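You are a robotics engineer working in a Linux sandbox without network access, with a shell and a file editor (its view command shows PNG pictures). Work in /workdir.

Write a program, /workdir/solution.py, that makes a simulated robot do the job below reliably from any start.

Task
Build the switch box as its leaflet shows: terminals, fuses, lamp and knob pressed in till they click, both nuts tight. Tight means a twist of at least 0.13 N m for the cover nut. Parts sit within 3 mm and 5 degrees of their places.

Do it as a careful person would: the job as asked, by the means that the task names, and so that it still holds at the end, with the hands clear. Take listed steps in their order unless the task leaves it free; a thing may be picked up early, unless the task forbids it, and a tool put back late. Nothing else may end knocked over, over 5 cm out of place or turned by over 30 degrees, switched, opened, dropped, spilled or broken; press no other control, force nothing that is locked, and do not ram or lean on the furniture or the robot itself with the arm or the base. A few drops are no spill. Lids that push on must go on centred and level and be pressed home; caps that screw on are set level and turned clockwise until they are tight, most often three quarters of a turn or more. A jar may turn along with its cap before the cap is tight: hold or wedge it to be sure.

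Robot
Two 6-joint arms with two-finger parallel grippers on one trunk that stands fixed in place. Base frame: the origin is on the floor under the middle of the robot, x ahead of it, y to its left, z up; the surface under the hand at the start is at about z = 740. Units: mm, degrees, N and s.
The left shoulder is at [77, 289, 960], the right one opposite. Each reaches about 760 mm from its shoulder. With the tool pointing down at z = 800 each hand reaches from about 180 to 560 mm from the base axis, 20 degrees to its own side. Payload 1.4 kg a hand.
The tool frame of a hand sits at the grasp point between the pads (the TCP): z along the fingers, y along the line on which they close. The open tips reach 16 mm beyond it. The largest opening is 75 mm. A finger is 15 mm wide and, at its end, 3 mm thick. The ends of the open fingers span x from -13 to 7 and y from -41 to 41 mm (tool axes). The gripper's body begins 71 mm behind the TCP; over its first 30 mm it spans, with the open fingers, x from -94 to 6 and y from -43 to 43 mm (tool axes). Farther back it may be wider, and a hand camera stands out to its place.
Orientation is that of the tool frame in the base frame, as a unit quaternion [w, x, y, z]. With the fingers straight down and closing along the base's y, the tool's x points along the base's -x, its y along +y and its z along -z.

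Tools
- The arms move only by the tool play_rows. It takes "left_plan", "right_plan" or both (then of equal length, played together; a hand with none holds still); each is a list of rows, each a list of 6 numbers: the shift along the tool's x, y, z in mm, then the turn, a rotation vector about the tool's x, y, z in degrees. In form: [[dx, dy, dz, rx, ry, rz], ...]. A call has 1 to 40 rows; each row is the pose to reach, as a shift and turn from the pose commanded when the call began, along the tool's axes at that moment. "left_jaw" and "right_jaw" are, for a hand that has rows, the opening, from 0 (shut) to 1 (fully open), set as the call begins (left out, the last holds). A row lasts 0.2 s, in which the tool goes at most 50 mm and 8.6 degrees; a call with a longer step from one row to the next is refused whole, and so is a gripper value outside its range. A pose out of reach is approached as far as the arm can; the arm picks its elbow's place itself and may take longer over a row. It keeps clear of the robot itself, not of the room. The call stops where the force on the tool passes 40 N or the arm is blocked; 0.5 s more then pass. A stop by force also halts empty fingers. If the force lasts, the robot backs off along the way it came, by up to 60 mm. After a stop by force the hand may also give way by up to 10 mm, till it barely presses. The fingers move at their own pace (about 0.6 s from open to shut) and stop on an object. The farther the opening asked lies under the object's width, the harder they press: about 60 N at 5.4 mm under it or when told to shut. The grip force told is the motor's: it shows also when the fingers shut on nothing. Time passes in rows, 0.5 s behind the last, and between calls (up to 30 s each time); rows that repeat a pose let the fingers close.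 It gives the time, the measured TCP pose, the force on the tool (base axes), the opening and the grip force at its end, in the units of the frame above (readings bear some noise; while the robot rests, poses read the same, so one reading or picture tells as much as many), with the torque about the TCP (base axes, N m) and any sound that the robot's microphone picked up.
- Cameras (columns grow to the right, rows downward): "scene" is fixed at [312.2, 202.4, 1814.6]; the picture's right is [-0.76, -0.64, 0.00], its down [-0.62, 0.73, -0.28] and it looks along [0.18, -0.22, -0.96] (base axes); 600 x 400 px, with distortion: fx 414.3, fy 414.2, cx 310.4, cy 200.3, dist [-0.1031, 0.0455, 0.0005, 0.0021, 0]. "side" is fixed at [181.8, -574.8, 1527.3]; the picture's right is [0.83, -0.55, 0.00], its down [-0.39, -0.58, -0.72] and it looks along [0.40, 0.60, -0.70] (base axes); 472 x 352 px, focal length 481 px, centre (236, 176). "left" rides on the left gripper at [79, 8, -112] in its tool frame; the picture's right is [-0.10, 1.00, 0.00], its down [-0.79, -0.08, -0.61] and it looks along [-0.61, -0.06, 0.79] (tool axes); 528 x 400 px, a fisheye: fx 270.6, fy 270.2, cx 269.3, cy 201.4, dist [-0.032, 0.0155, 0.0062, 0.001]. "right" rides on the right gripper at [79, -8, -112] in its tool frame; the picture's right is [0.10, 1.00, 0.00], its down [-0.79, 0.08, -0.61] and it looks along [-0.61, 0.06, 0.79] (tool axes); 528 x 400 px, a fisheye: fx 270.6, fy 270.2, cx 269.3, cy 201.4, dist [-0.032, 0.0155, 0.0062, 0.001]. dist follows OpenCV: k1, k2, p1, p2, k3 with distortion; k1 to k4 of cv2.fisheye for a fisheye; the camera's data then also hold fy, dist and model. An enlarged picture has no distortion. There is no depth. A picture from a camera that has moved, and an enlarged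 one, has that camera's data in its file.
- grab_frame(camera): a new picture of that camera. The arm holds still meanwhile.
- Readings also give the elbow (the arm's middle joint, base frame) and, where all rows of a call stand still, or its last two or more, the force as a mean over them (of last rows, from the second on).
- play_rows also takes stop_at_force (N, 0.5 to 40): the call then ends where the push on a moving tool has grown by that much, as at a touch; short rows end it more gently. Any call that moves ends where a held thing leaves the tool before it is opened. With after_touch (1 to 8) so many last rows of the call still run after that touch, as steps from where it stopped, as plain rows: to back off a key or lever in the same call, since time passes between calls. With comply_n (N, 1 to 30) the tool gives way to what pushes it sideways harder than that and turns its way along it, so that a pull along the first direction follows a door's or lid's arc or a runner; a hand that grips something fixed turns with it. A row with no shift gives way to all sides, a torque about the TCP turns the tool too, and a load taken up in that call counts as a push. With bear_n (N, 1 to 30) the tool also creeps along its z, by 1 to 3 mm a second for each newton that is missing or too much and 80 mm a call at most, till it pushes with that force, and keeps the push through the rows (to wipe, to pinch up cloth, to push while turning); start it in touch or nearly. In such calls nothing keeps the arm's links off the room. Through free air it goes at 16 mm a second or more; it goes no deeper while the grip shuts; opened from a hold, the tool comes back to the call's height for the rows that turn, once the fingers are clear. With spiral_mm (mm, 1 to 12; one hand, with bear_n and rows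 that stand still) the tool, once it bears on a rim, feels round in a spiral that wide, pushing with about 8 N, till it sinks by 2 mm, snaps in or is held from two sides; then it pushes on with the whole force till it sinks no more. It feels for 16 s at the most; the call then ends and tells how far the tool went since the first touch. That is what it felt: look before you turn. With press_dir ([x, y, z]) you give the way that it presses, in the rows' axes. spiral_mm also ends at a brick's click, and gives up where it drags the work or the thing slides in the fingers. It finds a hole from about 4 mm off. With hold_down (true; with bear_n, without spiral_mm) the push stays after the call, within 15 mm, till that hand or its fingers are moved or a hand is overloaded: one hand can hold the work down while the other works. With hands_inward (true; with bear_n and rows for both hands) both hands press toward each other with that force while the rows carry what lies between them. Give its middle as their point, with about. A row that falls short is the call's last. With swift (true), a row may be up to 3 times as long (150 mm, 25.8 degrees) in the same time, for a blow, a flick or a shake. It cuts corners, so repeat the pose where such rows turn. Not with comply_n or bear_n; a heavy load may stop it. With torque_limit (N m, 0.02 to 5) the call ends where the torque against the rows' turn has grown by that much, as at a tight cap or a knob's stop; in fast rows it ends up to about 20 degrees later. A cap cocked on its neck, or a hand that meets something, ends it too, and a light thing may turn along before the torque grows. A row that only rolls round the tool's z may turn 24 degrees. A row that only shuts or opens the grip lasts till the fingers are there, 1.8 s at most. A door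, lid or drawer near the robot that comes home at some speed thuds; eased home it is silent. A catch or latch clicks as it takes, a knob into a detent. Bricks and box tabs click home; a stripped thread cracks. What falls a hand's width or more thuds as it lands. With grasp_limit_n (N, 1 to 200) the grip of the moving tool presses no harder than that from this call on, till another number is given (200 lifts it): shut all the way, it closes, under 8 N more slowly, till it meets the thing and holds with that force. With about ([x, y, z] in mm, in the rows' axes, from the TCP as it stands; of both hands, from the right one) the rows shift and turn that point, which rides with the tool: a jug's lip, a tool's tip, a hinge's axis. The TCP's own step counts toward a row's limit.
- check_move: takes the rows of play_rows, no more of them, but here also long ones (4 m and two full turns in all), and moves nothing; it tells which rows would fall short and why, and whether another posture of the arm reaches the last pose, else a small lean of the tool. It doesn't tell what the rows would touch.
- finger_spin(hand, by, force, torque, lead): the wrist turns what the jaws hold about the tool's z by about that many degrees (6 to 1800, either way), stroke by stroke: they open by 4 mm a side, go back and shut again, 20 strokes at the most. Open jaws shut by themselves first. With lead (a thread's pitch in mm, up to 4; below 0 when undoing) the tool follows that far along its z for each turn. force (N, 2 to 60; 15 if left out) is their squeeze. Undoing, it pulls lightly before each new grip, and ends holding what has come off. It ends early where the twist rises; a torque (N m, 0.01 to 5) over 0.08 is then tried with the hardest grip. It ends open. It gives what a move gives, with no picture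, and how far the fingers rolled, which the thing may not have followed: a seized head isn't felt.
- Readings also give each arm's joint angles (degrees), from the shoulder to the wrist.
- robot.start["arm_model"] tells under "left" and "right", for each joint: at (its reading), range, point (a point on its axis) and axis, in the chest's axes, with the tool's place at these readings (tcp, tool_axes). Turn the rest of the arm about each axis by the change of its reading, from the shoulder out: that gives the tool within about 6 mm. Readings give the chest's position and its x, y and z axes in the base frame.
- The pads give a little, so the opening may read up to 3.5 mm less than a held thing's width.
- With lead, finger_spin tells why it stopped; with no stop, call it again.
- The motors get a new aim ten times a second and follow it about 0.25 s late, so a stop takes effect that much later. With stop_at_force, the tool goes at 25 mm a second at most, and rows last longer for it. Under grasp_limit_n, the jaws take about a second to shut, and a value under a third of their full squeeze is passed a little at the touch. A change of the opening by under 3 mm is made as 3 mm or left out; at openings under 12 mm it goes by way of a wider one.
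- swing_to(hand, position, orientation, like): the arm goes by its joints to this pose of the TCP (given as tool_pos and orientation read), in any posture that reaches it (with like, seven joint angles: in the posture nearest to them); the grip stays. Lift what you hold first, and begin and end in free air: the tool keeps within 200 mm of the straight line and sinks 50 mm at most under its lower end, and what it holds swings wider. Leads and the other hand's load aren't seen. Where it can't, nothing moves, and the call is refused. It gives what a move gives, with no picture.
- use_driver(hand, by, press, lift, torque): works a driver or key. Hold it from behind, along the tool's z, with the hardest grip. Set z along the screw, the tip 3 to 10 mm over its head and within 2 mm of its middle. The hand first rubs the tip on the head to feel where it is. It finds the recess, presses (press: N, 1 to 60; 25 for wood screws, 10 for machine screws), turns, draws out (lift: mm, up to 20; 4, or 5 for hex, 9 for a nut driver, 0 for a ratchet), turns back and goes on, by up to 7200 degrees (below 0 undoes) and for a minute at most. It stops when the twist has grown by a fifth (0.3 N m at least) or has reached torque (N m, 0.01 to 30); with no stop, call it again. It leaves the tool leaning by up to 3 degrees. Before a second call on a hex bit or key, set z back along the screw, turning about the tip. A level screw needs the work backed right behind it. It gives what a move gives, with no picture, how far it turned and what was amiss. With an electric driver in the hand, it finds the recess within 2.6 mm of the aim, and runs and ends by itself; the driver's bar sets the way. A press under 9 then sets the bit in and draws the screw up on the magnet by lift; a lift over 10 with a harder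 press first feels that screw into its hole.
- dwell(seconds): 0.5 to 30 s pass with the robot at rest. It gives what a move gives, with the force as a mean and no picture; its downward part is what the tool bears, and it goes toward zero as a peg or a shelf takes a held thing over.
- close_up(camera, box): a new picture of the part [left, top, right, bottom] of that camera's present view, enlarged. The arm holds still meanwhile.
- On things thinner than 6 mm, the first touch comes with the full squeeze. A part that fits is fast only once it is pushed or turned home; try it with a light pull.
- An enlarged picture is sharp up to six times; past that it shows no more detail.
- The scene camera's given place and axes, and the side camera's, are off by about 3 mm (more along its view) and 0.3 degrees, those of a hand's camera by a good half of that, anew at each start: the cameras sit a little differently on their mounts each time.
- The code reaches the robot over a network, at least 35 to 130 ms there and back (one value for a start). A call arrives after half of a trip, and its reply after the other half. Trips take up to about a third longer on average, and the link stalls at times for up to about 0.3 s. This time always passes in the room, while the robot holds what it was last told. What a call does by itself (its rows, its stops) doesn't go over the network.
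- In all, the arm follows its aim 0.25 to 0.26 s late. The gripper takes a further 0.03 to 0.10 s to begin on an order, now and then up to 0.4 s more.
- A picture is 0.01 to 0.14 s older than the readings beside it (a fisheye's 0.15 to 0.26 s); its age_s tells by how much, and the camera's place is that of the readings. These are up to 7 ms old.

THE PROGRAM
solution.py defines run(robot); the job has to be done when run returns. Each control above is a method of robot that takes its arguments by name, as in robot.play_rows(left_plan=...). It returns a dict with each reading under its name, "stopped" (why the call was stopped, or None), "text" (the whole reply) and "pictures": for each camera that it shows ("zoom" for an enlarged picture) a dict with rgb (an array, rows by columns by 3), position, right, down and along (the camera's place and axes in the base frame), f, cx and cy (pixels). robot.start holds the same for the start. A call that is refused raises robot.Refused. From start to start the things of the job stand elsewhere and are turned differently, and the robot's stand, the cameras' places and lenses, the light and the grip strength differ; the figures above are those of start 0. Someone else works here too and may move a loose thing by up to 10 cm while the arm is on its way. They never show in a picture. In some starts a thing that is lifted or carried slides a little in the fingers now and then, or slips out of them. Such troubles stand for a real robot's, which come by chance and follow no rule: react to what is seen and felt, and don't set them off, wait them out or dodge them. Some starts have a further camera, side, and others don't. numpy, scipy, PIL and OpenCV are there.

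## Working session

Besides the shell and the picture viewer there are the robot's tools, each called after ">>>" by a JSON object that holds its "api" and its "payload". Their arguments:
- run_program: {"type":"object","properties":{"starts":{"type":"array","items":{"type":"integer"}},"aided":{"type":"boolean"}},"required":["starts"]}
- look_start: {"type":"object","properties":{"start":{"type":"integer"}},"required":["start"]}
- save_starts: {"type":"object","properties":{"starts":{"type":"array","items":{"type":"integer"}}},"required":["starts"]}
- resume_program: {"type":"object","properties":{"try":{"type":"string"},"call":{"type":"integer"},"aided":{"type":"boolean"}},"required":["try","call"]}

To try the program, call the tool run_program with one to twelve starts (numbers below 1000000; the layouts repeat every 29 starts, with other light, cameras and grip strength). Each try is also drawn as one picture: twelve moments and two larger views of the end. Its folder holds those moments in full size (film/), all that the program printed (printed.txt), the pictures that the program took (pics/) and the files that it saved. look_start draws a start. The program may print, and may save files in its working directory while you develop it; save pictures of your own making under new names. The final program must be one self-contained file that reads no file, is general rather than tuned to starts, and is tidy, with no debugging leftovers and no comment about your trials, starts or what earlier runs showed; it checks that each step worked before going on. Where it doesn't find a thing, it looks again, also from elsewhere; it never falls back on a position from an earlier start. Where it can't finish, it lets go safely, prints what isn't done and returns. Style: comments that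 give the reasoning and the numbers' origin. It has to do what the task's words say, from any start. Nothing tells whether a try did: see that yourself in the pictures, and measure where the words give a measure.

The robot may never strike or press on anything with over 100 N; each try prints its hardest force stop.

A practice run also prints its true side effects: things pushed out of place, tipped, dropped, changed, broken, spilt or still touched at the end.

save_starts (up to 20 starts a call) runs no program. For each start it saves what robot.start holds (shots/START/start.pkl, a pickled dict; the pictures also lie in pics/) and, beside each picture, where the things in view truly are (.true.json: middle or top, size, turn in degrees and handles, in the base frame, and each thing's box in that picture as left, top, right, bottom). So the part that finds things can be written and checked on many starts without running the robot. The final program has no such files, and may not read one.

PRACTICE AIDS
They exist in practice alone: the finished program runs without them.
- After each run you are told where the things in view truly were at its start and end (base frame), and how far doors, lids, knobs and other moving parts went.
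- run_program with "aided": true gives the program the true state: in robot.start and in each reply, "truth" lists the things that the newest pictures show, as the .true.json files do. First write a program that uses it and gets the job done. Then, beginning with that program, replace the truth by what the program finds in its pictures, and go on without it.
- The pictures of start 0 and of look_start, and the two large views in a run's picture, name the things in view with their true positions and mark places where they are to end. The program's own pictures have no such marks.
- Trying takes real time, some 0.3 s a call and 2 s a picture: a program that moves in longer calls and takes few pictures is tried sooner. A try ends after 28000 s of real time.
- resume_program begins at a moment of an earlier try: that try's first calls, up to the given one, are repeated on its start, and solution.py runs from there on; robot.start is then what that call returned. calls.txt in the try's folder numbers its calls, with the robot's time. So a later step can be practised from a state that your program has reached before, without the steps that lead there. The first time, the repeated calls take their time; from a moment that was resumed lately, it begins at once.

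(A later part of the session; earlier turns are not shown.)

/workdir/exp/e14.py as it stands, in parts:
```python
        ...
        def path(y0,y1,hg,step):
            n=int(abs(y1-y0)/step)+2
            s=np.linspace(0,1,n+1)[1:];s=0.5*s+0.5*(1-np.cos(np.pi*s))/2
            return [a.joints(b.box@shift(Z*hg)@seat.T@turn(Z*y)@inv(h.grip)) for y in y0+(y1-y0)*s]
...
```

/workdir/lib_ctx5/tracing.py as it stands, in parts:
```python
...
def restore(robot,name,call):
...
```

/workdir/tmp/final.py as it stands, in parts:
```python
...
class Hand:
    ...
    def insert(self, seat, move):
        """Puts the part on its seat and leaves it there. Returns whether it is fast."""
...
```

```bash
cd /workdir; cat lib/models.py; cat tmp/ov.sh tmp/tr.sh; tmp/ov.sh 027 | cut -c1-220 | head -120
```

```text
from shapes import *

# ----------------------------------------------------------------------------------------------------
# The things. All sizes were measured in enlarged pictures. The box's frame has its origin on the board
# under the box's middle; the switch is at its -x side and the rail at its +y end.
# ----------------------------------------------------------------------------------------------------

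RIM, COVER_TOP, STUD_TOP, SHAFT_TOP = 42.0, 44.5, 58.0, 55.0
RAIL_X, RAIL_TOP, HOLDER_TOP = 15.95, 11.0, 18.0
SLOTS, HOLDERS, STUDS = (16.0, 33.0, 50.0), (-15.9, -45.9), (76.0, -76.0)     # their y
NOTCH_X, NOTCH_Y, NOTCH_FLOOR = -30.0, 90.0, 20.0
SHAFT, LAMP_HOLE = (-36.0, 40.0), (-36.0, -40.0)
BOARD, BOARD_HALF = 12.0, np.array([160.0, 330.0])      # its thickness, and half its size round the box
NESTS, NEST_TOP = [(35.0, -175.0), (35.0, -235.0)], 12.0      # pairs of bars on which a fuse can stand
LAMP_RING, COVER_REST = (35.0, -295.0), (85.0, 225.0)


def box_shape():
    s = Shape(2.0)
    for m in (1, -1):
        s.block(m * 58.9, m * 56, -91.5, 91.5, 0, RIM, '')
        s.line((m * 58.9, -91.5, RIM), (m * 58.9, 91.5, RIM))
        for z in (4.3, RIM):
            s.line((m * 56, -88.5, z), (m * 56, 88.5, z))
        s.line((-56, m * 88.5, 4.3), (56, m * 88.5, 4.3))
        for z in (1.1, 3.6):        # the base plate
            s.line((-59, m * 91.6, z), (59, m * 91.6, z))
            s.line((m * 59, -91.6, z), (m * 59, 91.6, z))
        for corner, notch in ((-58.9, NOTCH_X - 11), (58.9, NOTCH_X + 11)):
            s.block(corner, notch, m * 91.5, m * 88.5, 0, RIM, '')
            for y, x in ((m * 91.5, corner), (m * 88.5, corner * 56 / 59)):
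                s.line((x, y, RIM), (notch, y, RIM), (notch, y, NOTCH_FLOOR), (NOTCH_X, y, NOTCH_FLOOR))
            s.line((corner, m * 91.5, 4), (corner, m * 91.5, RIM))
        s.block(NOTCH_X - 11, NOTCH_X + 11, m * 91.5, m * 88.5, 0, NOTCH_FLOOR, '')
    s.block(-58.9, 58.9, -91.5, 91.5, 0, 4.3, '')
    for y in STUDS:
        s.rod(0, y, 4.85, 4, RIM)
        s.paint('brass')
        s.rod(0, y, 2.85, RIM, STUD_TOP - 1, 's')
        s.circle(0, y, STUD_TOP, 1.9)
    s.rod(*SHAFT, 12.8, 4, 35.85)
    s.paint('dark')
    s.rod(*SHAFT, 3.0, 36, SHAFT_TOP - 1, 's')
    s.circle(*SHAFT, SHAFT_TOP + 0.2, 1.8)
    for y in HOLDERS:
        s.block(RAIL_X - 22.9, RAIL_X + 22.9, y - 10.85, y + 10.85, 4.6, HOLDER_TOP, 'lh', 2.0)
        for m in (1, -1):
            s.circle(RAIL_X + m * 12, y, HOLDER_TOP, 3.35)
    s.block(RAIL_X - 11, RAIL_X + 11, 4, 61.9, 4, RAIL_TOP, 'h')
    s.paint('brass')
    for y in 7.5 + 17 * np.arange(4):       # the dividers between the terminals' slots
        s.prism([(y - 0.65, RAIL_TOP), (y + 0.65, RAIL_TOP), (y + 0.65, 17), (y, 19.1), (y - 0.65, 17)],
                0, RAIL_X - 11, RAIL_X + 11, '')
        s.paint('dark')
        s.line((RAIL_X - 11, y, 19.1), (RAIL_X + 11, y, 19.1))
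        for m in (1, -1):
            s.line(*[(RAIL_X + x, y + m * 0.65, z) for x, z in ((-11, 17), (-11, RAIL_TOP), (11, RAIL_TOP), (11, 17))])
    return s.done()


def fixtures_shape():
    """What stands fixed on the board beside the box."""
    s = Shape(1.5)
    for (x, y), m in itertools.product(NESTS, (1, -1)):
        s.block(x - 21, x + 21, y + m * 4.5, y + m * 11.5, 0, NEST_TOP)
    for a in range(0, 360, 45):
        s.prism([np.add(LAMP_RING, rot(Z * b)[:2, 0] * r) for b, r in ((a, 9), (a, 12.5), (a + 45, 12.5), (a + 45, 9))],
                2, 0, 11.5, '')
    s.block(*np.add(np.repeat(COVER_REST, 2), (-58, 58, -70, 70)), 0, NEST_TOP, '')
    return s.done()


def ground_shape():
    """The board and the table under it."""
    s = Shape(8.0)
    s.block(*np.c_[-BOARD_HALF, BOARD_HALF].ravel(), -BOARD, 0, 'h')
    s.block(-600, 600, -900, 900, -BOARD - 50, -BOARD, '')
    return s.done()


def surroundings_shape():
    """Room that is left to other things: all behind the board, and a low layer off its ends."""
    s = Shape(8.0)
    x, y = BOARD_HALF
    s.block(x + 35, 600, -900, 900, -BOARD, 300, '')
    for m in (1, -1):
        s.block(-x - 40, 600, m * (y + 60), m * 900, -BOARD, 30, '')
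    return s.done()


# A part's frame has its origin in the part's middle and stands as the part does in the finished box.
def terminal_shape():
    s = Shape(1.3)
    s.soft_block((-20, -7, -8), (20, 7, 14), 0.8)
    for m in (1, -1):
        s.prism([(m * 20, -8), (m * 20, -14), (m * 13.4, -14), (m * 11.3, -10.9), (m * 11.3, -8)], 1, -7, 7)
        s.circle(m * 9, 0, 14.2, 3.5)
        s.line(*[(m * 20.1, y, z) for y, z in rectangle(-4, 4, -3, 5) + [(-4, -3)]])
    return s.done()


def fuse_shape():
    s = Shape(1.3)
    s.soft_block((-21, -9, -4), (21, 9, 14), 1.5)
    for m in (1, -1):
        s.rod(m * 12, 0, 2.95, -11, -4, 'hs')
        s.paint('brass')
        s.rod(m * 12, 0, 1.3, -14, -11, 'l')
    return s.done()


def grommet_shape():
    s = Shape(1.3)
    s.block(-10.6, 10.6, -2.02, 2.02, -8.7, 12.6, '')
    for m in (1, -1):
        flange = [(m * y, z) for y, z in ((6.55, 12.6), (6.55, -12.6), (3.53, -12.6), (2.02, -9.6), (2.02, 12.6))]
        s.prism(flange, 0, -14.05, 14.05, 'lh')
        for y, z in flange[:3]:
            s.line((-14.05, y, z), (14.05, y, z))
        s.line(*[(m * x, y, 12.6) for x, y in ((14.05, 2.02), (10.6, 2.02), (10.6, -2.02), (14.05, -2.02))])
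        s.line((m * 10.6, 2.02, -8.7), (m * 10.6, -2.02, -8.7))
    return s.done()


def nut_shape():
    s = Shape(1.1)
    s.rod(0, 0, 10.7, -2.35, 7.4)
    s.rod(0, 0, 7.2, -7.3, -2.35, 'ls')
    s.circle(0, 0, 7.4, 3.2)
    s.circle(0, 0, -7.3, 3.6)
    return s.done()


def knob_shape():
    s = Shape(1.3)
    s.rod(0, 0, 13.7, -8, 3, 'ls')
    s.dome(13.1, 3, 8, 1.8)
    return s.done()


def lamp_shape():
    s = Shape(1.0)
    s.dome(8.8, 3.8, 16, 4.1)
    s.circle(0, 0, 3.8, 8.8)
    s.rod(0, 0, 10.95, 0, 2.5, 'ls')
    s.paint('pale')
    s.circle(0, 0, 3.1, 10.45)
    s.rod(0, 0, 7.4, -16, 0, 'ls')
    return s.done()


def cover_shape():
    """The cover's origin is in the middle of its upper face."""
    s = Shape(2.0)
    s.block(-59.95, 59.95, -92.4, 92.4, RIM - COVER_TOP, 0, 'h', 3.0)
    holes = [(0, y, 3.7) for y in STUDS] + [(45, y, 1.6) for y in (7.8, 18.8, 29.8)]
    for x, y, r in holes + [(*SHAFT, 4.1), (*LAMP_HOLE, 7.8)]:
        s.circle(x, y, 0, r)
    for x in (35.9, 41.4):          # a slot
        s.line((x, 62, 0), (x, 74, 0))
    s.block(4, 16, -30, 30, 11, 21.5, '')       # the handle
    s.paint('dark')
    for m in (1, -1):
        s.block(4.6, 15.4, m * 29.1, m * 19.2, 0, 11, 'l')
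        s.paint('dark')
    return s.done()


BOX, FIXTURES, GROUND, SURROUNDINGS = box_shape(), fixtures_shape(), ground_shape(), surroundings_shape()

# A finger is a wedge with a flat inner face. Rows: the tool's z, the x of its slanted back, its thickness.
TIP, FINGER_FRONT = 16.0, 6.5
FINGER = np.array([(TIP, -5.5, 2.6), (0, -19, 5.0), (-14, -28, 7.8), (-30, -49, 18), (-50, -94, 26), (-66, -94, 26)])
PAD = 0.4                                      # a finger's face lies this much outside the opening read


@functools.lru_cache(None)
def gripper_shape(opening):
    """The gripper as its camera sees it, with the fingers' outlines as edges."""
    s = Shape(1.0)
    for m in (1, -1):
        def out(thickness):
            return m * (opening / 2 + PAD + thickness)
        for rows in zip(FINGER[:-1], FINGER[1:]):
            s.hulls.append(np.array([(x, out(y), z) for z, back, thick in rows
                                     for x in (FINGER_FRONT, back) for y in (0, thick)]))
        s.line((-26.3, out(0), -12), (-17.5, out(0), 2), (-5.3, out(0), 15.5), (5.5, out(0), TIP))
        s.line(*[(FINGER_FRONT, out(y), z) for y, z in ((0.3, 15), (1.8, 15), (2.6, 14), (5, 0), (7.8, -14))])
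    s.block(-94, FINGER_FRONT, -45, 45, -100, -60, '')
    return s.done()


def gripper_skin():
    """Points all over the shut gripper, and for each the way it goes as the fingers open."""
    points, sides = [], []
    for z in np.r_[np.arange(TIP, -30, -3.0), np.arange(-32, -67, -6.0)]:
        back, thick = (np.interp(-z, -FINGER[:, 0], FINGER[:, k]) for k in (1, 2))
        gap = 3 if z > -30 else 8
        xs = np.linspace(back, FINGER_FRONT, int((FINGER_FRONT - back) / gap) + 2)
        ys = np.linspace(0, thick, int(thick / gap) + 2)
        for x, y, m in itertools.product(xs, ys, (1, -1)):
            if x in xs[[0, -1]] or y in ys[[0, -1]]:
                points.append((x, m * (y + PAD), z))
                sides.append(m)
    # The body, the motor and wrist behind it, the camera's rod, and the camera on either side of it.
    for box in ((-94, 6.5, -45, 45, -101, -66), (-80, -8, -36, 36, -200, -101),
                (0, 75, -14, 14, -127, -115), (74, 98, -20, 20, -133, -108)):
        grid = [np.linspace(a, b, int((b - a) / 12) + 2) for a, b in zip(box[::2], box[1::2])]
        shell = [p for p in itertools.product(*grid) if any(v in g[[0, -1]] for v, g in zip(p, grid))]
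        points += shell
        sides += [0] * len(shell)
    return np.array(points), np.outer(sides, Y / 2)


SKIN, SKIN_OPENING = gripper_skin()
SKIN_HULL = SKIN[ConvexHull(SKIN).vertices]
grep -e PLAN -e TROUBLE -e INSPECT -e SURVEY -e CKPT -e HAND-F -e tighten /workdir/runs/$1*/trace.txt | cut -c1-${2:-230}
awk -F'[][ ]' -v a=$2 -v b=$3 '$2>=a && $2<=b' /workdir/runs/$1*/trace.txt | grep -v -e ' cand ' -e '] found ' -e '  lead' | sed 's/; the commanded pose.*//; s/  */ /g; s/\[ /[/g' | cut -c1-${4:-210}
[21 32s] SURVEY missing []  #1
[46 103s] SURVEY missing ['grey terminal', 'fuse carrier', 'fuse carrier', 'cable grommet', 'cable grommet', 'cover nut', 'fluted knob', 'pilot lamp']  #14
[48 111s] SURVEY missing ['cable grommet', 'cable grommet', 'cover nut']  #15
[50 118s] SURVEY missing ['cable grommet']  #16
[52 123s] SURVEY missing ['cable grommet']  #17
[55 132s] SURVEY missing []  #18
[55 132s] HAND-FOUND green terminal [ 427.41 -244.06  759.  ] [ 434.06 -242.03  759.  ] 
[55 132s] HAND-FOUND blue terminal [ 363.76 -261.98  759.  ] [ 370.   -259.83  759.  ] 
[55 132s] HAND-FOUND grey terminal [ 609.27 -383.42  747.  ] [ 615.27 -381.02  747.  ] 
[55 132s] HAND-FOUND fuse carrier [ 545.95 -243.16  761.  ] [ 551.03 -238.69  761.  ] 
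[55 132s] HAND-FOUND fuse carrier [ 735.83 -236.08  749.  ] [ 330.42 -176.39  749.  ] 
[55 132s] HAND-FOUND cable grommet [404.99  -8.71 764.6 ] [406.88  -8.9  764.6 ] 
[55 132s] HAND-FOUND cable grommet [413.05 144.82 764.6 ] [416.35 145.38 764.6 ] 
[55 132s] HAND-FOUND cover panel [607.48 190.57 766.5 ] [607.48 190.57 766.5 ] 
[55 132s] HAND-FOUND cover nut [ 364.76 -186.81  759.3 ] [475.88 290.15 759.3 ] 
[55 132s] HAND-FOUND cover nut [ 369.73 -184.76  760.  ] [ 371.18 -184.72  759.3 ] 
[55 132s] HAND-FOUND fluted knob [ 611.97 -232.94  760.  ] [ 617.99 -228.68  760.  ] 
[55 132s] HAND-FOUND pilot lamp [ 551.37 -333.92  768.  ] [ 556.4  -330.85  768.  ] 
[55 132s] CKPT 55 green terminal t= 119.20 
[55 133s] PLAN green terminal ['r w40 d1.5 BD35>CD55 (0.7,0.7)'] 
[80 198s] INSPECT green terminal [-0.06 -0.16  0.45  0.22  0.13  0.15] 0.85 
[80 198s] CKPT 80 blue terminal t= 166.60 
[80 204s] PLAN blue terminal ['r w40 d4.0 CD0>BD0 (0.0,0.0)@-90,-231,7', 'r w40 d1.5 BD35>CD55 (0.0,0.0)@-130,269,14', 'l w40 d1.5 CD40>CD40 (0.0,0.2)'] 
[131 341s] INSPECT blue terminal [ 0.04 -0.09  0.47  1.91 -0.21 -0.29] 0.80 
[131 341s] CKPT 131 grey terminal t= 287.10 
[131 350s] PLAN grey terminal ['SKEW[  0. -10.   0.] r w40 d1.5 CD10>BD0 (1.5,0.0)@-89,-230,7', 'r w40 d1.5 BD35>CD55 (0.0,0.0)@-130,270,14', 'l w40 d7.0 CD40>CD40 (0.0,0.9)'] 
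[140 380s] TROUBLE grey terminal the fingers meet something at the grey terminal 
[158 413s] SURVEY missing []  #39
[158 422s] PLAN grey terminal ['SKEW[  0. -10.   0.] r w40 d1.5 CD10>BD0 (1.5,0.0)@-90,-231,7', 'r w40 d1.5 BD35>CD55 (0.0,0.0)@-130,269,14', 'l w40 d7.0 CD40>CD40 (0.0,0.9)'] 
[165 457s] TROUBLE grey terminal the fingers meet something at the grey terminal 
[183 491s] SURVEY missing []  #41
[183 501s] PLAN grey terminal ['SKEW[  0. -10.  -0.] r w40 d1.5 CD10>BD0 (1.5,0.0)@-90,-231,7', 'r w40 d1.5 BD35>CD55 (0.0,0.0)@-130,269,14', 'l w40 d7.0 CD40>CD40 (0.0,0.9)'] 
[191 532s] TROUBLE grey terminal the fingers meet something at the grey terminal 
[209 563s] SURVEY missing []  #43
[209 572s] PLAN grey terminal ['SKEW[  0. -10.  -0.] r w40 d1.5 CD10>BD0 (1.5,0.0)@-90,-231,7', 'r w40 d1.5 BD35>CD55 (0.0,0.0)@-130,269,14', 'l w40 d7.0 CD40>CD40 (0.0,0.9)'] 
[217 604s] TROUBLE grey terminal the fingers meet something at the grey terminal 
[235 636s] SURVEY missing []  #45
[235 645s] PLAN grey terminal ['SKEW[  0. -10.  -0.] r w40 d1.5 CD10>BD0 (1.4,0.0)@-90,-231,7', 'r w40 d1.5 BD35>CD55 (0.0,0.0)@-130,269,14', 'l w40 d7.0 CD40>CD40 (0.0,0.9)'] 
[242 677s] TROUBLE grey terminal the fingers meet something at the grey terminal 
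[260 710s] SURVEY missing []  #47
[260 719s] PLAN grey terminal ['SKEW[  0. -10.   0.] r w40 d1.5 CD10>BD0 (1.4,0.0)@-90,-231,7', 'r w40 d1.5 BD35>CD55 (0.0,0.0)@-130,269,14', 'l w40 d7.0 CD40>CD40 (0.0,0.9)'] 
[266 752s] TROUBLE grey terminal the fingers meet something at the grey terminal 
[284 784s] SURVEY missing []  #49
[284 793s] PLAN grey terminal ['SKEW[  0. -10.   0.] r w40 d1.5 CD10>BD0 (1.4,0.0)@-90,-231,7', 'r w40 d1.5 BD35>CD55 (0.0,0.0)@-130,269,14', 'l w40 d7.0 CD40>CD40 (0.0,0.9)'] 
[297 848s] TROUBLE grey terminal the grey terminal does not sit in the fingers as it should 
[298 850s] TROUBLE grey terminal stopped in row 1 (right hand): the held thing left the tool; the commanded pose is now the measured one 
[318 885s] SURVEY missing []  #52
[318 886s] PLAN grey terminal ['r w40 d1.5 BD35>CD55 (0.0,0.0)@-130,269,14', 'l w40 d7.0 CD40>CD40 (0.0,0.9)'] 
[352 993s] TROUBLE grey terminal stopped in row 4 (left hand): the arm was blocked (hand on something outside); the commanded pose is now the measured one 
[372 1030s] SURVEY missing []  #60
[375 1046s] INSPECT grey terminal [ 0.01  0.03  1.66 -0.87  0.35  1.44] 0.64 
[386 1071s] INSPECT grey terminal [-0.06  0.04  0.41 -0.91  0.12  1.95] 0.66 
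[386 1071s] CKPT 386 fuse carrier t= 819.10 
[386 1073s] PLAN fuse carrier ['r w42 d1.5 CD40>CD40 (0.2,0.0)@-128,-290,9', 'r w42 d1.5 BD35>CD55 (0.0,0.7)'] 
[431 1188s] INSPECT fuse carrier [ 0.34 -0.03  0.08 -0.22 -0.22 -0.82] 0.84 
[431 1188s] CKPT 431 fuse carrier t= 907.30 
[431 1191s] PLAN fuse carrier ['r w42 d4.0 BD0>BD0 (0.0,0.0)@-129,-71,9', 'r w42 d1.5 CD50>BD40 (0.0,0.1)@35,-236,16', 'r w42 d1.5 CD25>CD25 (0.0,0.1)'] 
[465 1276s] TROUBLE fuse carrier the fuse carrier is not where it was 
[481 1302s] SURVEY missing []  #81
[481 1303s] PLAN fuse carrier ['r w18 d1.5 CD15>CD15 (0.0,0.2)'] 
[551 1497s] INSPECT fuse carrier [-0.05 -0.   -0.21  0.38 -0.44  0.08] 0.58 
[551 1497s] CKPT 551 cable grommet t= 1093.50 
[551 1498s] PLAN cable grommet ['l w13 d10.0 CD15>CD15 (0.0,0.0)'] 
[574 1546s] INSPECT cable grommet [-0.1  -0.09 -0.76  0.07  0.03  0.09] 0.90 
[574 1546s] CKPT 574 cable grommet t= 1133.50 
[574 1546s] PLAN cable grommet ['r w13 d10.0 CD40>CD40 (0.0,0.1)'] 
[612 1623s] INSPECT cable grommet [-0.05 -0.24 -0.13  0.24  0.1   0.02] 0.84 
[612 1623s] CKPT 612 cover panel t= 1192.70 
[612 1623s] PLAN cover panel ['l w60 d10.0 CD35>CD35 (0.0,0.1)'] 
[639 1680s] INSPECT cover panel [-0.47 -0.59 -0.98 -0.23  0.16 -0.46] 0.93 
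[639 1680s] CKPT 639 cover nut t= 1237.90 
[639 1682s] PLAN cover nut ['l w21 d4.0 CD20>CD20 (0.0,0.3)'] 
[663 1740s] INSPECT cover nut [ 0.29  0.14  6.07  0.14  0.11 -0.  ] 0.50 
[715 2089s] tighten free [ 0.03 -0.08  0.1 ] [-4.5  2.9 12.6] 56.20 [  1.35  -0.86   4.47   0.38  -0.82 123.8 ] [] 
[720 2107s] tighten stop stopped in row 3 (left hand): the torque grew by the amount asked; the commanded pose is now the measured one [ 0.25  0.15 -0.27] [-3.9  2.7 -1.7] 56.50 [ 0.83  0.05  1.62 -0.18 -0.11  6.51] [] 
[727 2119s] INSPECT cover nut [0.21 0.17 0.43 0.09 0.38 0.  ] 0.53 
[727 2119s] CKPT 727 cover nut t= 1448.80 
[727 2120s] PLAN cover nut ['r w21 d4.0 CD5>CD5 (0.0,0.0)'] 
[760 2191s] INSPECT cover nut [0.36 0.09 7.61 0.24 0.21 0.01] 0.58 
[761 2194s] TROUBLE cover nut stopped in row 8 (right hand): the force on the tool passed its limit at 40 N (the readings are from after the stop); the commanded pose is now the measured one 
[763 2196s] TROUBLE cover nut stopped in row 8 (right hand): the force on the tool passed its limit at 40 N (the readings are from after the stop); the commanded pose is now the measured one 
[780 2210s] SURVEY missing []  #148
[783 2217s] TROUBLE cover nut the right hand does not find the box 
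[799 2231s] SURVEY missing []  #151
[802 2237s] TROUBLE cover nut the right hand does not find the box 
[818 2252s] SURVEY missing []  #154
[821 2259s] TROUBLE cover nut the right hand does not find the box 
[822 2260s] TROUBLE cover nut stopped in row 2 (right hand): the force on the tool passed its limit at 40 N (the readings are from after the stop); the commanded pose is now the measured one 
[841 2278s] SURVEY missing []  #157
[844 2287s] TROUBLE cover nut the right hand does not find the box 
[845 2292s] TROUBLE cover nut stopped in row 1 (right hand): the force on the tool passed its limit at 40 N (the readings are from after the stop); the commanded pose is now the measured one 
[847 2295s] TROUBLE cover nut stopped in row 9 (right hand): the force on the tool passed its limit at 40 N (the readings are from after the stop); the commanded pose is now the measured one 
[864 2310s] SURVEY missing []  #160
[867 2317s] TROUBLE cover nut the right hand does not find the box 
```

```bash
cd /workdir; tmp/tr.sh 027 727 765 230
```

```text
[727 2119s] refit cover nut 129 0.53 1.11 [521.42 42.53 804.33] [-0.04 0.26 0.43] [-0.29 0.26 0. ] [17.19 17.22 17.23 17.22 -19.42 14.43 14.43 14.43] #136
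[727 2119s] INSPECT cover nut [0.21 0.17 0.43 0.09 0.38 0. ] 0.53 
[727 2119s] truth [([521.0, 47.0, 803.0], [796.0, 811.0], 12.0, 0), ([521.0, -29.0, 781.0], [752.0, 810.0], -90.0, 0)] 
[727 2119s] CKPT 727 cover nut t= 1448.80 
[727 2120s] PLAN cover nut ['r w21 d4.0 CD5>CD5 (0.0,0.0)'] 
[728 2125s] play l 27 [49.69 -15.89 97.61 79.7 0.09 0.3 ] [0.56 -0.67 0.78 0.68 -0.63 -0.72] [1.9 0.9 2.2] 35.20 
[729 2130s] play r 32 [25.27 21.69 113.68 37.19 4.93 51.7 ] [0.47 0.87 0.51 -0.29 0.35 -0.33] [-1. -1.5 0.5] 35.00 
[730 2131s] refit cover nut 130 0.63 1.02 [369.94 -184.66 760.64] [-1.26 0.03 1.34] [-0.22 0.08 0.01] [23.14 23.2 23.15 23.14 -15.53 -3.8 -4.09 -4.08] #137
[731 2133s] play r 9 [25.86 26.49 116.9 29.2 4.73 51.49] [0.46 0.98 0.62 -0.21 -0.77 -1.1 ] [0.8 0.3 1.9] 35.00 
[731 2133s] settle 0 [-1.28 0.87 0.54 -0.08 -0.06 -0.04] 
[732 2134s] play r 3 [25.82 26.22 116.82 29.4 4.81 51.5 ] [0.4 -1.54 0.07 0.61 -0.1 -0.93] [2.9 0.9 -1.7] 35.00 
[732 2134s] settle 1 [-1.06 0.82 0.36 -0.11 -0.06 -0.04] 
[733 2134s] play r 3 [25.81 26.13 116.82 29.41 4.5 51.5 ] [0.44 -1.57 -0.02 0.01 -0.58 -1.33] [1.3 0.2 -1.9] 35.00 
[733 2134s] settle 2 [-1.24 1.34 0.27 -0.01 0.01 -0.03] 
[734 2135s] play r 3 [25.89 26.26 116.86 29.29 4.59 51.2 ] [0.35 -0.23 -0.05 0.13 -0.11 -1.02] [0.1 -1.2 -0.5] 35.00 
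[734 2135s] settle 3 [-1.16 0.98 0.37 -0.04 -0.01 0.07] 
[735 2137s] play r 7 [25.98 28.7 117.85 26.16 4.39 51.21] [0.34 0.92 0.54 -0.39 -0.53 -0.95] [-0.4 -0.5 2. ] 35.00 
[735 2137s] settle 0 [-0.41 1.03 0.68 0.07 -0.05 0.02] 
[736 2137s] play r 3 [25.69 28.32 117.8 26.29 5.1 51.3 ] [0.12 -1.35 0.03 -0.11 0.52 -0.4 ] [3.1 0.5 -2.1] 35.00 
[736 2137s] settle 1 [0.03 0.08 0.31 -0.18 -0.11 -0.02] 
[736 2137s] at grasp [0.4 0.33 0.62 -0.45 -0.28 -0.06] 
[737 2139s] play r 1 [25.68 28.32 117.8 26.29 5.09 51.3 ] [0.13 -1.35 0.03 -0.11 0.53 -0.4 ] [2.8 1. 0.3] 20.60 
[737 2139s] shut 20.60 55.60 
[738 2144s] play r 11 [25.7 21.08 113.71 38.22 5.2 51.4 ] [0.03 -1.52 -0.84 0.17 0.42 -0.49] [0.4 -0.2 -3.3] 20.60 
[739 2153s] play r 29 [23.49 66.53 28.6 75.18 0.8 -0.2 ] [-0.35 -0.46 -2.05 3.25 -0.66 -0.9 ] [-2. -0.4 -2.7] 20.60 
[740 2154s] grip cover nut 20.60 89 0.49 0.07 [0.11 0.04 0.39 0.04 1.24 -0.01] #138
[741 2155s] learn right 1 242 0.42 12.49 [1.75 1.43 1.52 0.16 -0.07 0.07] #139
[742 2156s] learn right 3 306 0.94 12.97 [6.17 1.4 2.14 0.16 0.06 -0.02] #140
[742 2156s] box [5.65 2.16 -0. 0. -0. 0.03] 
[743 2159s] play r 6 [23.23 62.83 40.32 65.61 0.61 -0.2 ] [-0.38 -1.8 0.7 -0.32 -0.46 -0.86] [8.4 3.9 0.2] 20.60 
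[744 2160s] learn right 1 202 0.07 3.16 [0.47 0.84 0.47 0.07 -0.05 0.08] #141
[745 2161s] learn right 4 348 0.46 15.74 [-11.94 -6.04 -0.05 -0.02 0.03 0.03] #142
[745 2161s] box [-5.77 -3.57 0. 0. -0. 0.03] 
[746 2164s] play r 6 [23.16 57.13 51.32 60.4 0.89 -0.2 ] [-0.41 -1.87 0.33 -0.21 0.47 -0.71] [6.6 2.5 -0.9] 20.60 
[747 2165s] learn right 1 209 0.34 4.21 [-1.19 -0.38 0.2 0.06 -0. 0.2 ] #143
[748 2166s] learn right 4 270 0.92 16.57 [5.48 3.53 -1.34 -0.13 0.08 -0.03] #144
[748 2166s] box [-0.4 -0.06 0. 0. -0. 0.01] 
[749 2168s] play r 5 [23.39 59.65 46.03 63.18 0.7 -0.2 ] [-0.09 0.96 -0.63 0.2 -0.56 -0.86] [-2.9 -0.9 0. ] 20.60 
[750 2170s] grip cover nut 20.60 89 0.50 0.00 [-0.02 0.01 0.07 0.01 0.09 -0. ] #145
[750 2170s] settle 0 [0.28 2.72 0.05 0.14 -0.21 -0.03] 
[751 2172s] play r 3 [23.35 59.47 46.29 63.01 0.78 -1.6 ] [-0.14 -0.01 -0.3 0.17 -0.11 -0.88] [-2.8 -1.4 -0.8] 20.60 
[751 2172s] settle 1 [1.29 0.69 0.14 -0.05 -0.3 0.43] 
[752 2173s] play r 3 [23.28 59.7 45.7 62.79 0.79 -1.6 ] [-0.1 -0.41 0.56 -0.43 -0.03 -0.31] [1.5 1.6 1.2] 20.60 
[752 2173s] settle 2 [-2.86 -1.18 -0.26 -0.25 0.15 0.43] 
[753 2175s] play r 3 [23.29 59.56 45.95 63.06 0.8 -1.6 ] [-0.18 -0.05 -0.3 0.61 -0.02 -0.31] [-3.1 0.1 -0.7] 20.60 
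[753 2175s] settle 3 [-0.32 -0.11 -0.14 -0.13 -0.12 0.43] 
[754 2178s] play r 5 [23.29 60.8 45.91 62.91 0.8 -1.6 ] [-0.18 1.35 0. 0.16 -0.02 -0.31] [-4.4 -2.1 0.7] 20.60 
[754 2178s] landed [0. 0. 0.] [0.57 0.26 -8.89 0.04 -0.58 1.3 ] [-4.4 -2.1 0.7] [23.29 60.8 45.91 62.91 0.8 -1.6 ] 
[755 2183s] play r 4 [23.29 60.88 46.88 61.59 0.9 -1.3 ] [-0.04 2.39 2.87 -1.56 -0.29 0.58] [5.3 4.2 12.4] 20.60 
[755 2183s] press 5 [-0.43 -0.31 -3.95 -0.13 -0.36 1.1 ] [5.3 4.2 12.4] [] 
[756 2186s] play r 2 [23.27 60.16 47.77 61.3 0.89 -1.3 ] [-0.15 0.54 -0.93 0.3 -0.01 -0.32] [-8.4 -3.6 -3.3] 20.60 
[757 2187s] play r 1 [23.26 60.21 47.31 61.41 0.89 -1.3 ] [-0.14 0.49 -0.47 0.18 -0.01 -0.32] [-5.5 -3.1 -1.7] 35.60 
[758 2189s] play r 11 [23.27 62.88 29.52 75.55 0.89 -1.2 ] [-0.15 -0.11 1.81 0.16 -0.01 -0.42] [-6.8 -2.8 -1.9] 35.60 
[759 2190s] learn right 4 320 0.94 9.13 [5.77 2.24 0.32 0.05 0.05 -0.14] #146
[759 2190s] box [4.73 1.84 -0. -0. 0. -0.1 ] 
[760 2191s] refit cover nut 129 0.58 8.17 [525.91 -108.61 811.52] [-0.21 0.3 7.61] [-0.28 0.15 0.01] [-10.73 21.09 21.02 21.03 18.88 18.88 18.89 18.88] #147
[760 2191s] INSPECT cover nut [0.36 0.09 7.61 0.24 0.21 0.01] 0.58 
[760 2191s] truth [([521.0, 46.0, 803.0], [796.0, 811.0], 12.0, 0), ([521.0, -106.0, 809.0], [802.0, 817.0], 44.0, 0), ([521.0, -30.0, 781.0], [752.0, 810.0], -90.0, 0)] 
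[761 2194s] play r 12 [21.84 68.28 27.4 72.32 -1.39 -29.7 ] [-0.85 3.55 -13.84 15.01 -1.47 -9.24] [-3.6 0.4 -1. ] 30.50 stopped in row 8 (right hand): the force on the tool passed its limit at 40 N (the readings are from after the
[761 2194s] TROUBLE cover nut stopped in row 8 (right hand): the force on the tool passed its limit at 40 N (the readings are from after the stop)
[762 2195s] play r 2 [21.78 67.72 27.5 70.79 -1.31 -28. ] [-0.12 0.38 -0.13 1.52 -0.1 -2.01] [5.3 1.8 0.6] 30.60 
[763 2196s] play r 11 [21.79 65.87 28.4 73.22 -1.3 -27. ] [-0.13 0.97 -14.8 10.47 -0.1 -1.7 ] [3.7 1.7 1.4] 30.60 stopped in row 8 (right hand): the force on the tool passed its limit at 40 N (the readings are from after the stop)
[763 2196s] TROUBLE cover nut stopped in row 8 (right hand): the force on the tool passed its limit at 40 N (the readings are from after the stop)
[765 2201s] play r 28 [-49.68 -15.44 97.58 80.13 0.01 -0.6 ] [-0.72 -1.1 1.1 0.28 0.58 0.67] [3.4 -0.3 2.7] 30.60 
```

```bash
cd /workdir; ls runs/027*/ ; ls runs/027*/pics | tail -5; ls runs/027*/pics | wc -l; sed -n 738,746p runs/027*/calls.txt | cut -c1-400; cat tmp/dbg.py; cat tmp/raw.py
```

```text
calls.txt
ckpt
dbg
film
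film.png
pics
printed.txt
solution.py
trace.txt
911_zoom.png
913_zoom.json
913_zoom.png
914_zoom.json
914_zoom.png
760
738 1476.3 s play_rows
739 1482.8 s play_rows
740 1482.8 s close_up
741 1483.3 s close_up
742 1483.4 s close_up
743 1485.3 s play_rows
744 1485.4 s close_up
745 1485.5 s close_up
746 1487.4 s play_rows
import sys,glob
from PIL import Image
run=glob.glob(f'/workdir/runs/{sys.argv[1]}*')[0];ids=sys.argv[2:];c=min(len(ids),3 if len(ids)<7 else 4);S=560 if c<4 else 480
W=Image.new('RGB',(S*c,S*((len(ids)+c-1)//c)))
for i,n in enumerate(ids):
    im=Image.open(f'{run}/dbg/{int(n):03d}.jpg');im.thumbnail((S,S));W.paste(im,((i%c)*S,(i//c)*S))
W.save('/workdir/tmp/m.png')
import sys;sys.path.insert(0,'/workdir/lib')
from devtools import *
# raw.py RUN size overlay ids...: crops round the fitted item
run=glob.glob(f'/workdir/runs/{sys.argv[1]}*')[0];S=int(sys.argv[2]);ov=int(sys.argv[3]);ims=[]
import things
for n in sys.argv[4:]:
    w,v,items=load_dbg(f'{run}/dbg/{int(n):03d}.pkl');nm,T=items[0];sh=getattr(things,nm) if nm.isupper() else getattr(things,nm.upper()).shape
    uv=v.project(apply(T,sh.corners));c=(uv.min(0)+uv.max(0))/2;h=np.ptp(uv,axis=0).max()/2*1.2;k=S/2/h
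    v2=View(dict(rgb=cv2.warpAffine(v.rgb,np.array([[k,0,S/2-k*c[0]],[0,k,S/2-k*c[1]]]),(S,S),flags=cv2.INTER_CUBIC),f=v.f*k,cx=(v.centre[0]-c[0])*k+S/2+.5,cy=(v.centre[1]-c[1])*k+S/2+.5),v.T,v.screens)
    v2.rgb=(255*(v2.rgb/255.)**.6).astype(np.uint8)
    ims.append(draw(v2,[(sh,T)] if ov else []))
sheet(ims,min(len(ims),1400//S))
```

```bash
cd /workdir; python3 tmp/dbg.py 027 139 140 141 142 144 146; cat > tmp/c2.py <<'E'
import sys;sys.path.insert(0,'/workdir/lib')
from devtools import *
import tracing,job
class R: Refused=Exception; start={}
for c in (55,727):
    j=tracing.restore(R(),'027_start38',c)
    for a in j.hands:
        print(c,a.hand,'off',a.x[OFFSET],'sag',a.x[SAG],'stand',a.x[STAND],'mount',a.x[MOUNT],'sd',np.sqrt(np.diag(a.P))[:6])
        print(a.lead)
import json
for n in (741,742,744,745,747,748,759):
    for f in glob.glob(f'/workdir/runs/027*/pics/{n}_*.json'):
        d=json.load(open(f));print(n,{k:d[k] for k in d if k in('position','along','age_s')})
E
python3 tmp/c2.py; ls runs; python3 -c "
import pickle;s=pickle.load(open('/workdir/shots/38/start.pkl','rb'));print(s['arm_model']['right'])"
```

```text
55 left off [ 0.32 -0.01  0.86  0.44 -1.32 -1.25] sag [ 0.    0.03 -0.07 -0.15 -0.9   0.  ] stand [ 5.37 -2.83 -0.07  0.43 -0.48  0.  ] mount [-1.95  0.81 -0.69 -0.14 -0.19 -0.07] sd [0.37 0.79 1.4  0.38 0.14 0.26]
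[[-0.3  -1.49 -0.89 -0.72 -0.59 -0.49]
 [ 0.3   1.21  0.63  0.66  0.65  0.5 ]]
55 right off [-0.72  1.54  1.16  4.26 -0.86 -1.51] sag [ 0.   -0.03 -0.43 -0.06 -1.13  0.  ] stand [10.34 -1.6  -1.19 -0.04 -0.04 -0.01] mount [-2.1  -2.   -4.56 -0.06  0.1  -0.09] sd [0.37 0.81 1.24 0.44 0.14 0.26]
[[-0.28 -1.39 -0.8  -0.67 -0.63 -0.51]
 [ 0.3   1.14  0.66  0.57  0.67  0.51]]
727 left off [ 0.28 -0.22 -0.71  0.63 -1.4  -1.14] sag [0.   0.05 0.24 0.1  0.17 0.  ] stand [ 6.35 -3.06 -1.56  0.32 -0.85 -0.01] mount [-1.97  0.65 -0.61 -0.19 -0.19 -0.05] sd [0.33 0.56 0.88 0.25 0.1  0.2 ]
[[-0.3  -1.57 -0.71 -0.39 -0.58 -0.43]
 [ 0.25  1.27  0.39  0.38  0.37  0.08]]
727 right off [-0.33  0.85 -0.12  4.27 -0.78 -1.9 ] sag [ 0.    0.02 -0.08 -0.02 -0.44  0.  ] stand [13.27 -3.62 -2.03  0.03 -0.38 -0.  ] mount [-1.78 -1.86 -4.69 -0.01  0.01 -0.16] sd [0.33 0.52 0.58 0.21 0.08 0.19]
[[-0.41 -1.45 -0.76 -0.62 -0.65 -0.67]
 [-0.01  1.34  0.77  0.56  0.65  0.13]]
003_start4
004_start12
005_start4
006_start4
007_start4
008_start1
008_start15
008_start8
009_start4
010_start1
010_start4
011_start4
012_start5
013_start5
014_start5
015_start5
016_start5
017_start0
017_start29
018_start1
018_start10
018_start11
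018_start12
018_start2
018_start3
018_start34
018_start35
018_start4
018_start7
018_start8
018_start9
019_start13
019_start14
019_start15
019_start16
019_start17
019_start18
019_start19
019_start20
019_start21
019_start22
019_start23
019_start24
020_start25
020_start26
020_start27
020_start28
020_start33
021_start5
022_start5
023_start5
024_start5
025_start5
026_start5
027_start38
{'at': [2.58, 9.48, 0.0, 95.52, 74.71, 89.25, 2.38], 'range': [[-148.0, 173.0], [-88.0, 118.0], [0.0, 0.0], [2.0, 175.0], [-88.0, 88.0], [2.0, 178.0], [-118.0, 118.0]], 'point': [[60.0, -300.0, -40.9], [80.0, -299.1, 0.0], [80.0, -299.1, 0.0], [123.4, -297.1, 260.4], [375.3, -285.7, 255.0], [415.2, -284.0, 181.2], [375.9, -285.3, 145.7]], 'axis': [[0.0, 0.0, 1.0], [-0.0451, 0.999, 0.0], [0.0, 0.0, 0.0], [-0.0451, 0.999, 0.0], [-0.0451, 0.999, 0.0], [-0.999, -0.0451, -0.0051], [0.0045, 0.0134, -0.9999]], 'slides': [False, False, False, False, False, False, False], 'tcp': [332.5, -283.7, 14.5], 'tool_axes': [[-1.0, -0.0036, -0.0046], [-0.0037, 0.9999, 0.0133], [0.0045, 0.0134, -0.9999]]}
```

View /workdir/tmp/m.png

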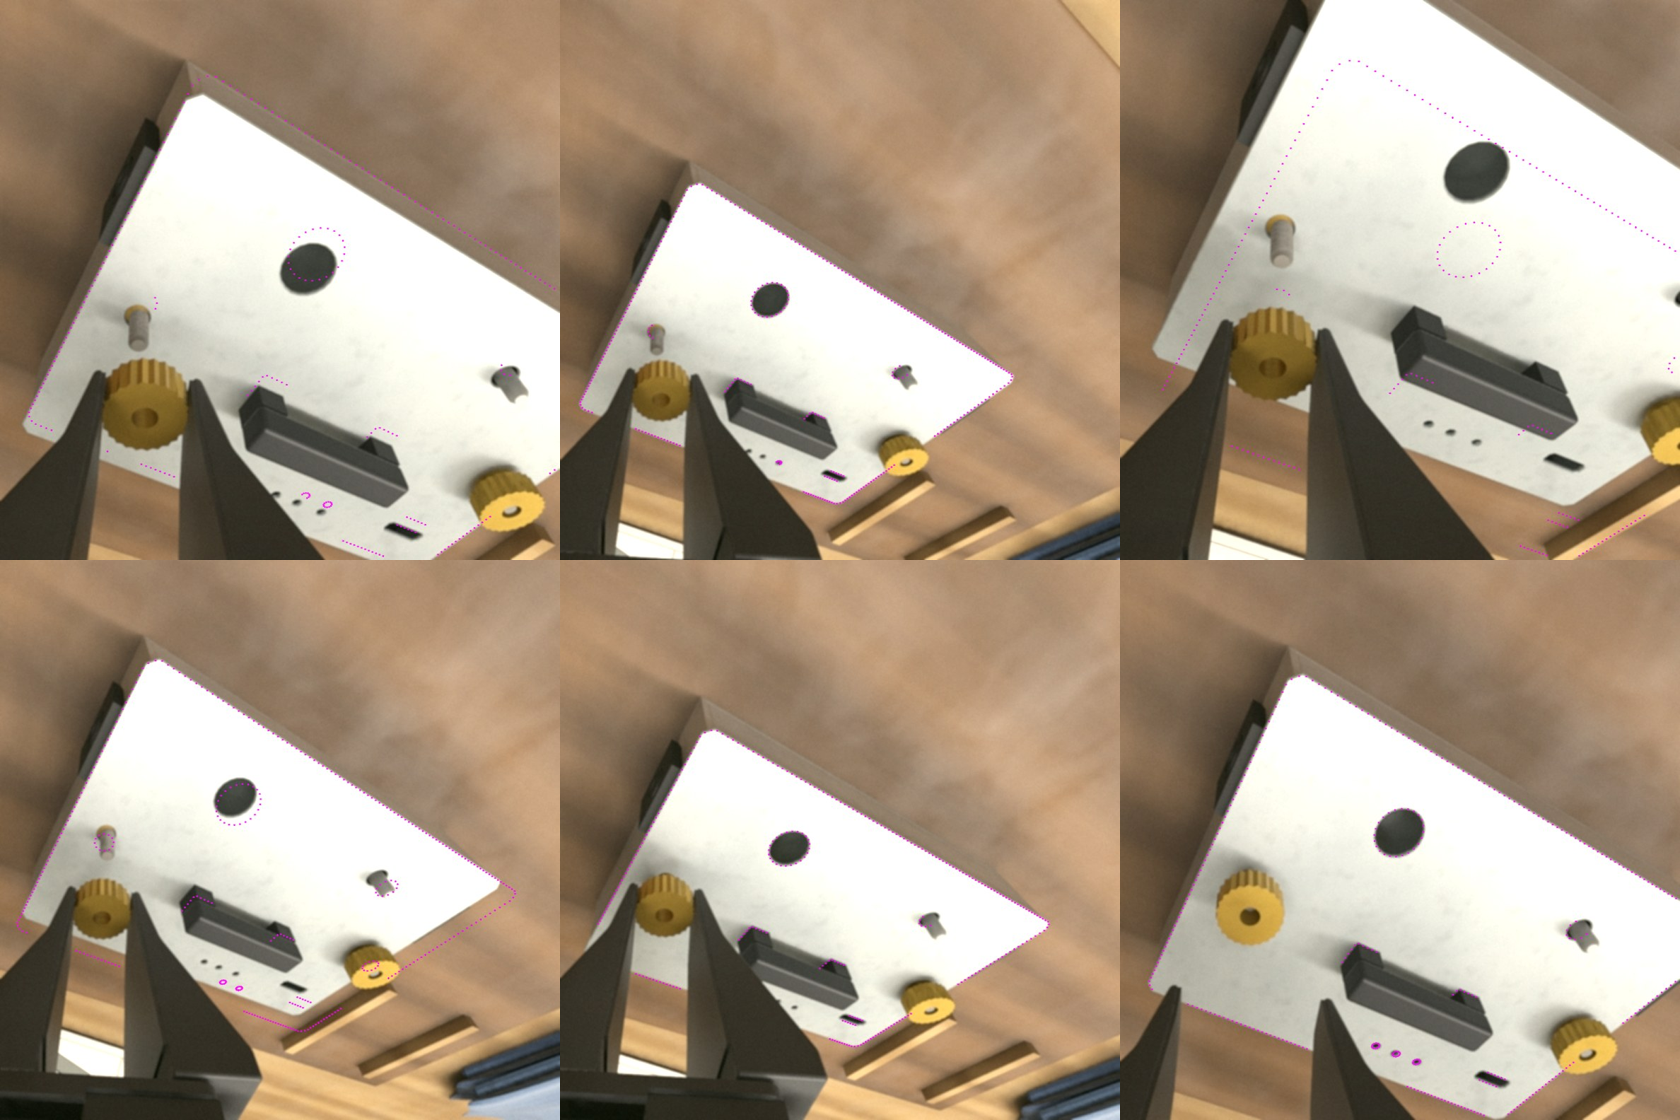

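```bash
cd /workdir; ls runs/027*/pics | awk -F_ '$1>=700 && $1<=760' | grep json | tr '\n' ' '; cat > tmp/c2.py <<'E'
import sys;sys.path.insert(0,'/workdir/lib')
from devtools import *
for n in range(137,148):
    d=pickle.load(open(f'/workdir/runs/027_start38/dbg/{n:03d}.pkl','rb'));print(n,d['what'],d['call'],d['T'][:3,3],round(d['f'],1))
for f in sorted(glob.glob('/workdir/runs/027*/pics/7[2-7]*.json')):
    d=json.load(open(f));print(f[-14:],{k:d[k] for k in d if k in('position','along','age_s','f')})
E
python3 tmp/c2.py
```

```text
705_zoom.json 706_zoom.json 708_zoom.json 727_zoom.json 740_zoom.json 754_zoom.json 757_zoom.json 137 refit 730 [ 356.88 -280.52  934.48] 1487.3
138 grip 740 [ 441.21 -149.52  961.95] 1572.9
139 learn 741 [ 441.21 -149.52  961.95] 570.9
140 learn 742 [ 441.21 -149.52  961.95] 381.8
141 learn 744 [ 441.04 -151.46  936.48] 577.8
142 learn 745 [ 441.04 -151.46  936.48] 380.5
143 learn 747 [ 428.74 -157.    936.36] 582.4
144 learn 748 [ 428.74 -157.    936.36] 387.3
145 grip 750 [ 434.78 -154.82  940.41] 1572.9
146 learn 759 [ 437.86 -150.54  983.8 ] 552.1
147 refit 760 [ 437.16 -150.79  983.53] 1440.3
/727_zoom.json {'position': [415.7, -19.8, 900.3], 'along': [0.7304, 0.4418, -0.5208], 'f': 454.3, 'age_s': 0.164}
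/740_zoom.json {'position': [416.7, -21.6, 900.2], 'along': [0.7336, 0.4367, -0.5206], 'f': 449.7, 'age_s': 0.159}
/754_zoom.json {'position': [416.0, -19.8, 898.2], 'along': [0.7353, 0.433, -0.5214], 'f': 454.3, 'age_s': 0.159}
/757_zoom.json {'position': [416.9, -19.1, 896.2], 'along': [0.7363, 0.4305, -0.5221], 'f': 451.7, 'age_s': 0.163}
/763_zoom.json {'position': [417.7, -20.4, 898.4], 'along': [0.7385, 0.4293, -0.5199], 'f': 452.1, 'age_s': 0.168}
/772_zoom.json {'position': [417.9, 104.7, 951.1], 'along': [0.7167, -0.4585, -0.5255], 'f': 529.4, 'age_s': 0.167}
/773_zoom.json {'position': [417.9, 104.7, 951.1], 'along': [0.7167, -0.4585, -0.5255], 'f': 1401.5, 'age_s': 0.165}
/776_zoom.json {'position': [355.8, -266.5, 929.0], 'along': [0.1354, 0.7072, -0.694], 'f': 1487.3, 'age_s': 0.218}
```

```bash
cd /workdir; cat > tmp/c2.py <<'E'
import glob,json
for f in sorted(glob.glob('/workdir/runs/027*/pics/*.json')):
    n=int(f.split('/')[-1].split('_')[0])
    if 776<=n<=812:
        d=json.load(open(f));print(f[-14:],{k:d[k] for k in d if k in('position','along','age_s','f')})
E
python3 tmp/c2.py; sed -n 738,764p runs/027*/calls.txt | tr '\n' ';'
```

```text
/776_zoom.json {'position': [355.8, -266.5, 929.0], 'along': [0.1354, 0.7072, -0.694], 'f': 1487.3, 'age_s': 0.218}
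/786_zoom.json {'position': [441.5, -141.0, 956.3], 'along': [0.6452, 0.3565, -0.6756], 'f': 1572.9, 'age_s': 0.208}
/787_zoom.json {'position': [441.5, -141.0, 956.4], 'along': [0.6454, 0.3565, -0.6754], 'f': 570.9, 'age_s': 0.22}
/788_zoom.json {'position': [441.5, -141.0, 956.4], 'along': [0.6455, 0.3565, -0.6754], 'f': 381.8, 'age_s': 0.221}
/790_zoom.json {'position': [441.8, -143.4, 934.1], 'along': [0.6648, 0.3581, -0.6556], 'f': 577.8, 'age_s': 0.19}
/791_zoom.json {'position': [441.7, -143.4, 933.7], 'along': [0.6642, 0.3578, -0.6563], 'f': 380.5, 'age_s': 0.221}
/793_zoom.json {'position': [428.9, -148.9, 933.4], 'along': [0.6628, 0.3599, -0.6566], 'f': 582.4, 'age_s': 0.21}
/794_zoom.json {'position': [428.9, -148.9, 933.5], 'along': [0.6628, 0.3599, -0.6566], 'f': 387.3, 'age_s': 0.221}
/796_zoom.json {'position': [434.6, -144.7, 936.0], 'along': [0.6625, 0.3603, -0.6567], 'f': 1572.9, 'age_s': 0.219}
/805_zoom.json {'position': [438.2, -141.6, 979.5], 'along': [0.6766, 0.3559, -0.6447], 'f': 552.1, 'age_s': 0.209}
/806_zoom.json {'position': [438.2, -141.6, 979.5], 'along': [0.6766, 0.3559, -0.6446], 'f': 1440.3, 'age_s': 0.206}
738 1476.3 s play_rows;739 1482.8 s play_rows;740 1482.8 s close_up;741 1483.3 s close_up;742 1483.4 s close_up;743 1485.3 s play_rows;744 1485.4 s close_up;745 1485.5 s close_up;746 1487.4 s play_rows;747 1487.5 s close_up;748 1487.6 s close_up;749 1489.3 s play_rows;750 1489.4 s close_up;751 1491.0 s play_rows;752 1492.2 s play_rows;753 1493.3 s play_rows;754 1494.9 s play_rows;755 1496.3 s play_rows;756 1497.2 s play_rows;757 1498.2 s play_rows;758 1501.0 s play_rows;759 1501.1 s close_up;760 1501.3 s close_up;761 1503.7 s play_rows;762 1504.6 s play_rows;763 1506.7 s play_rows;764 1507.5 s swing_to;
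```

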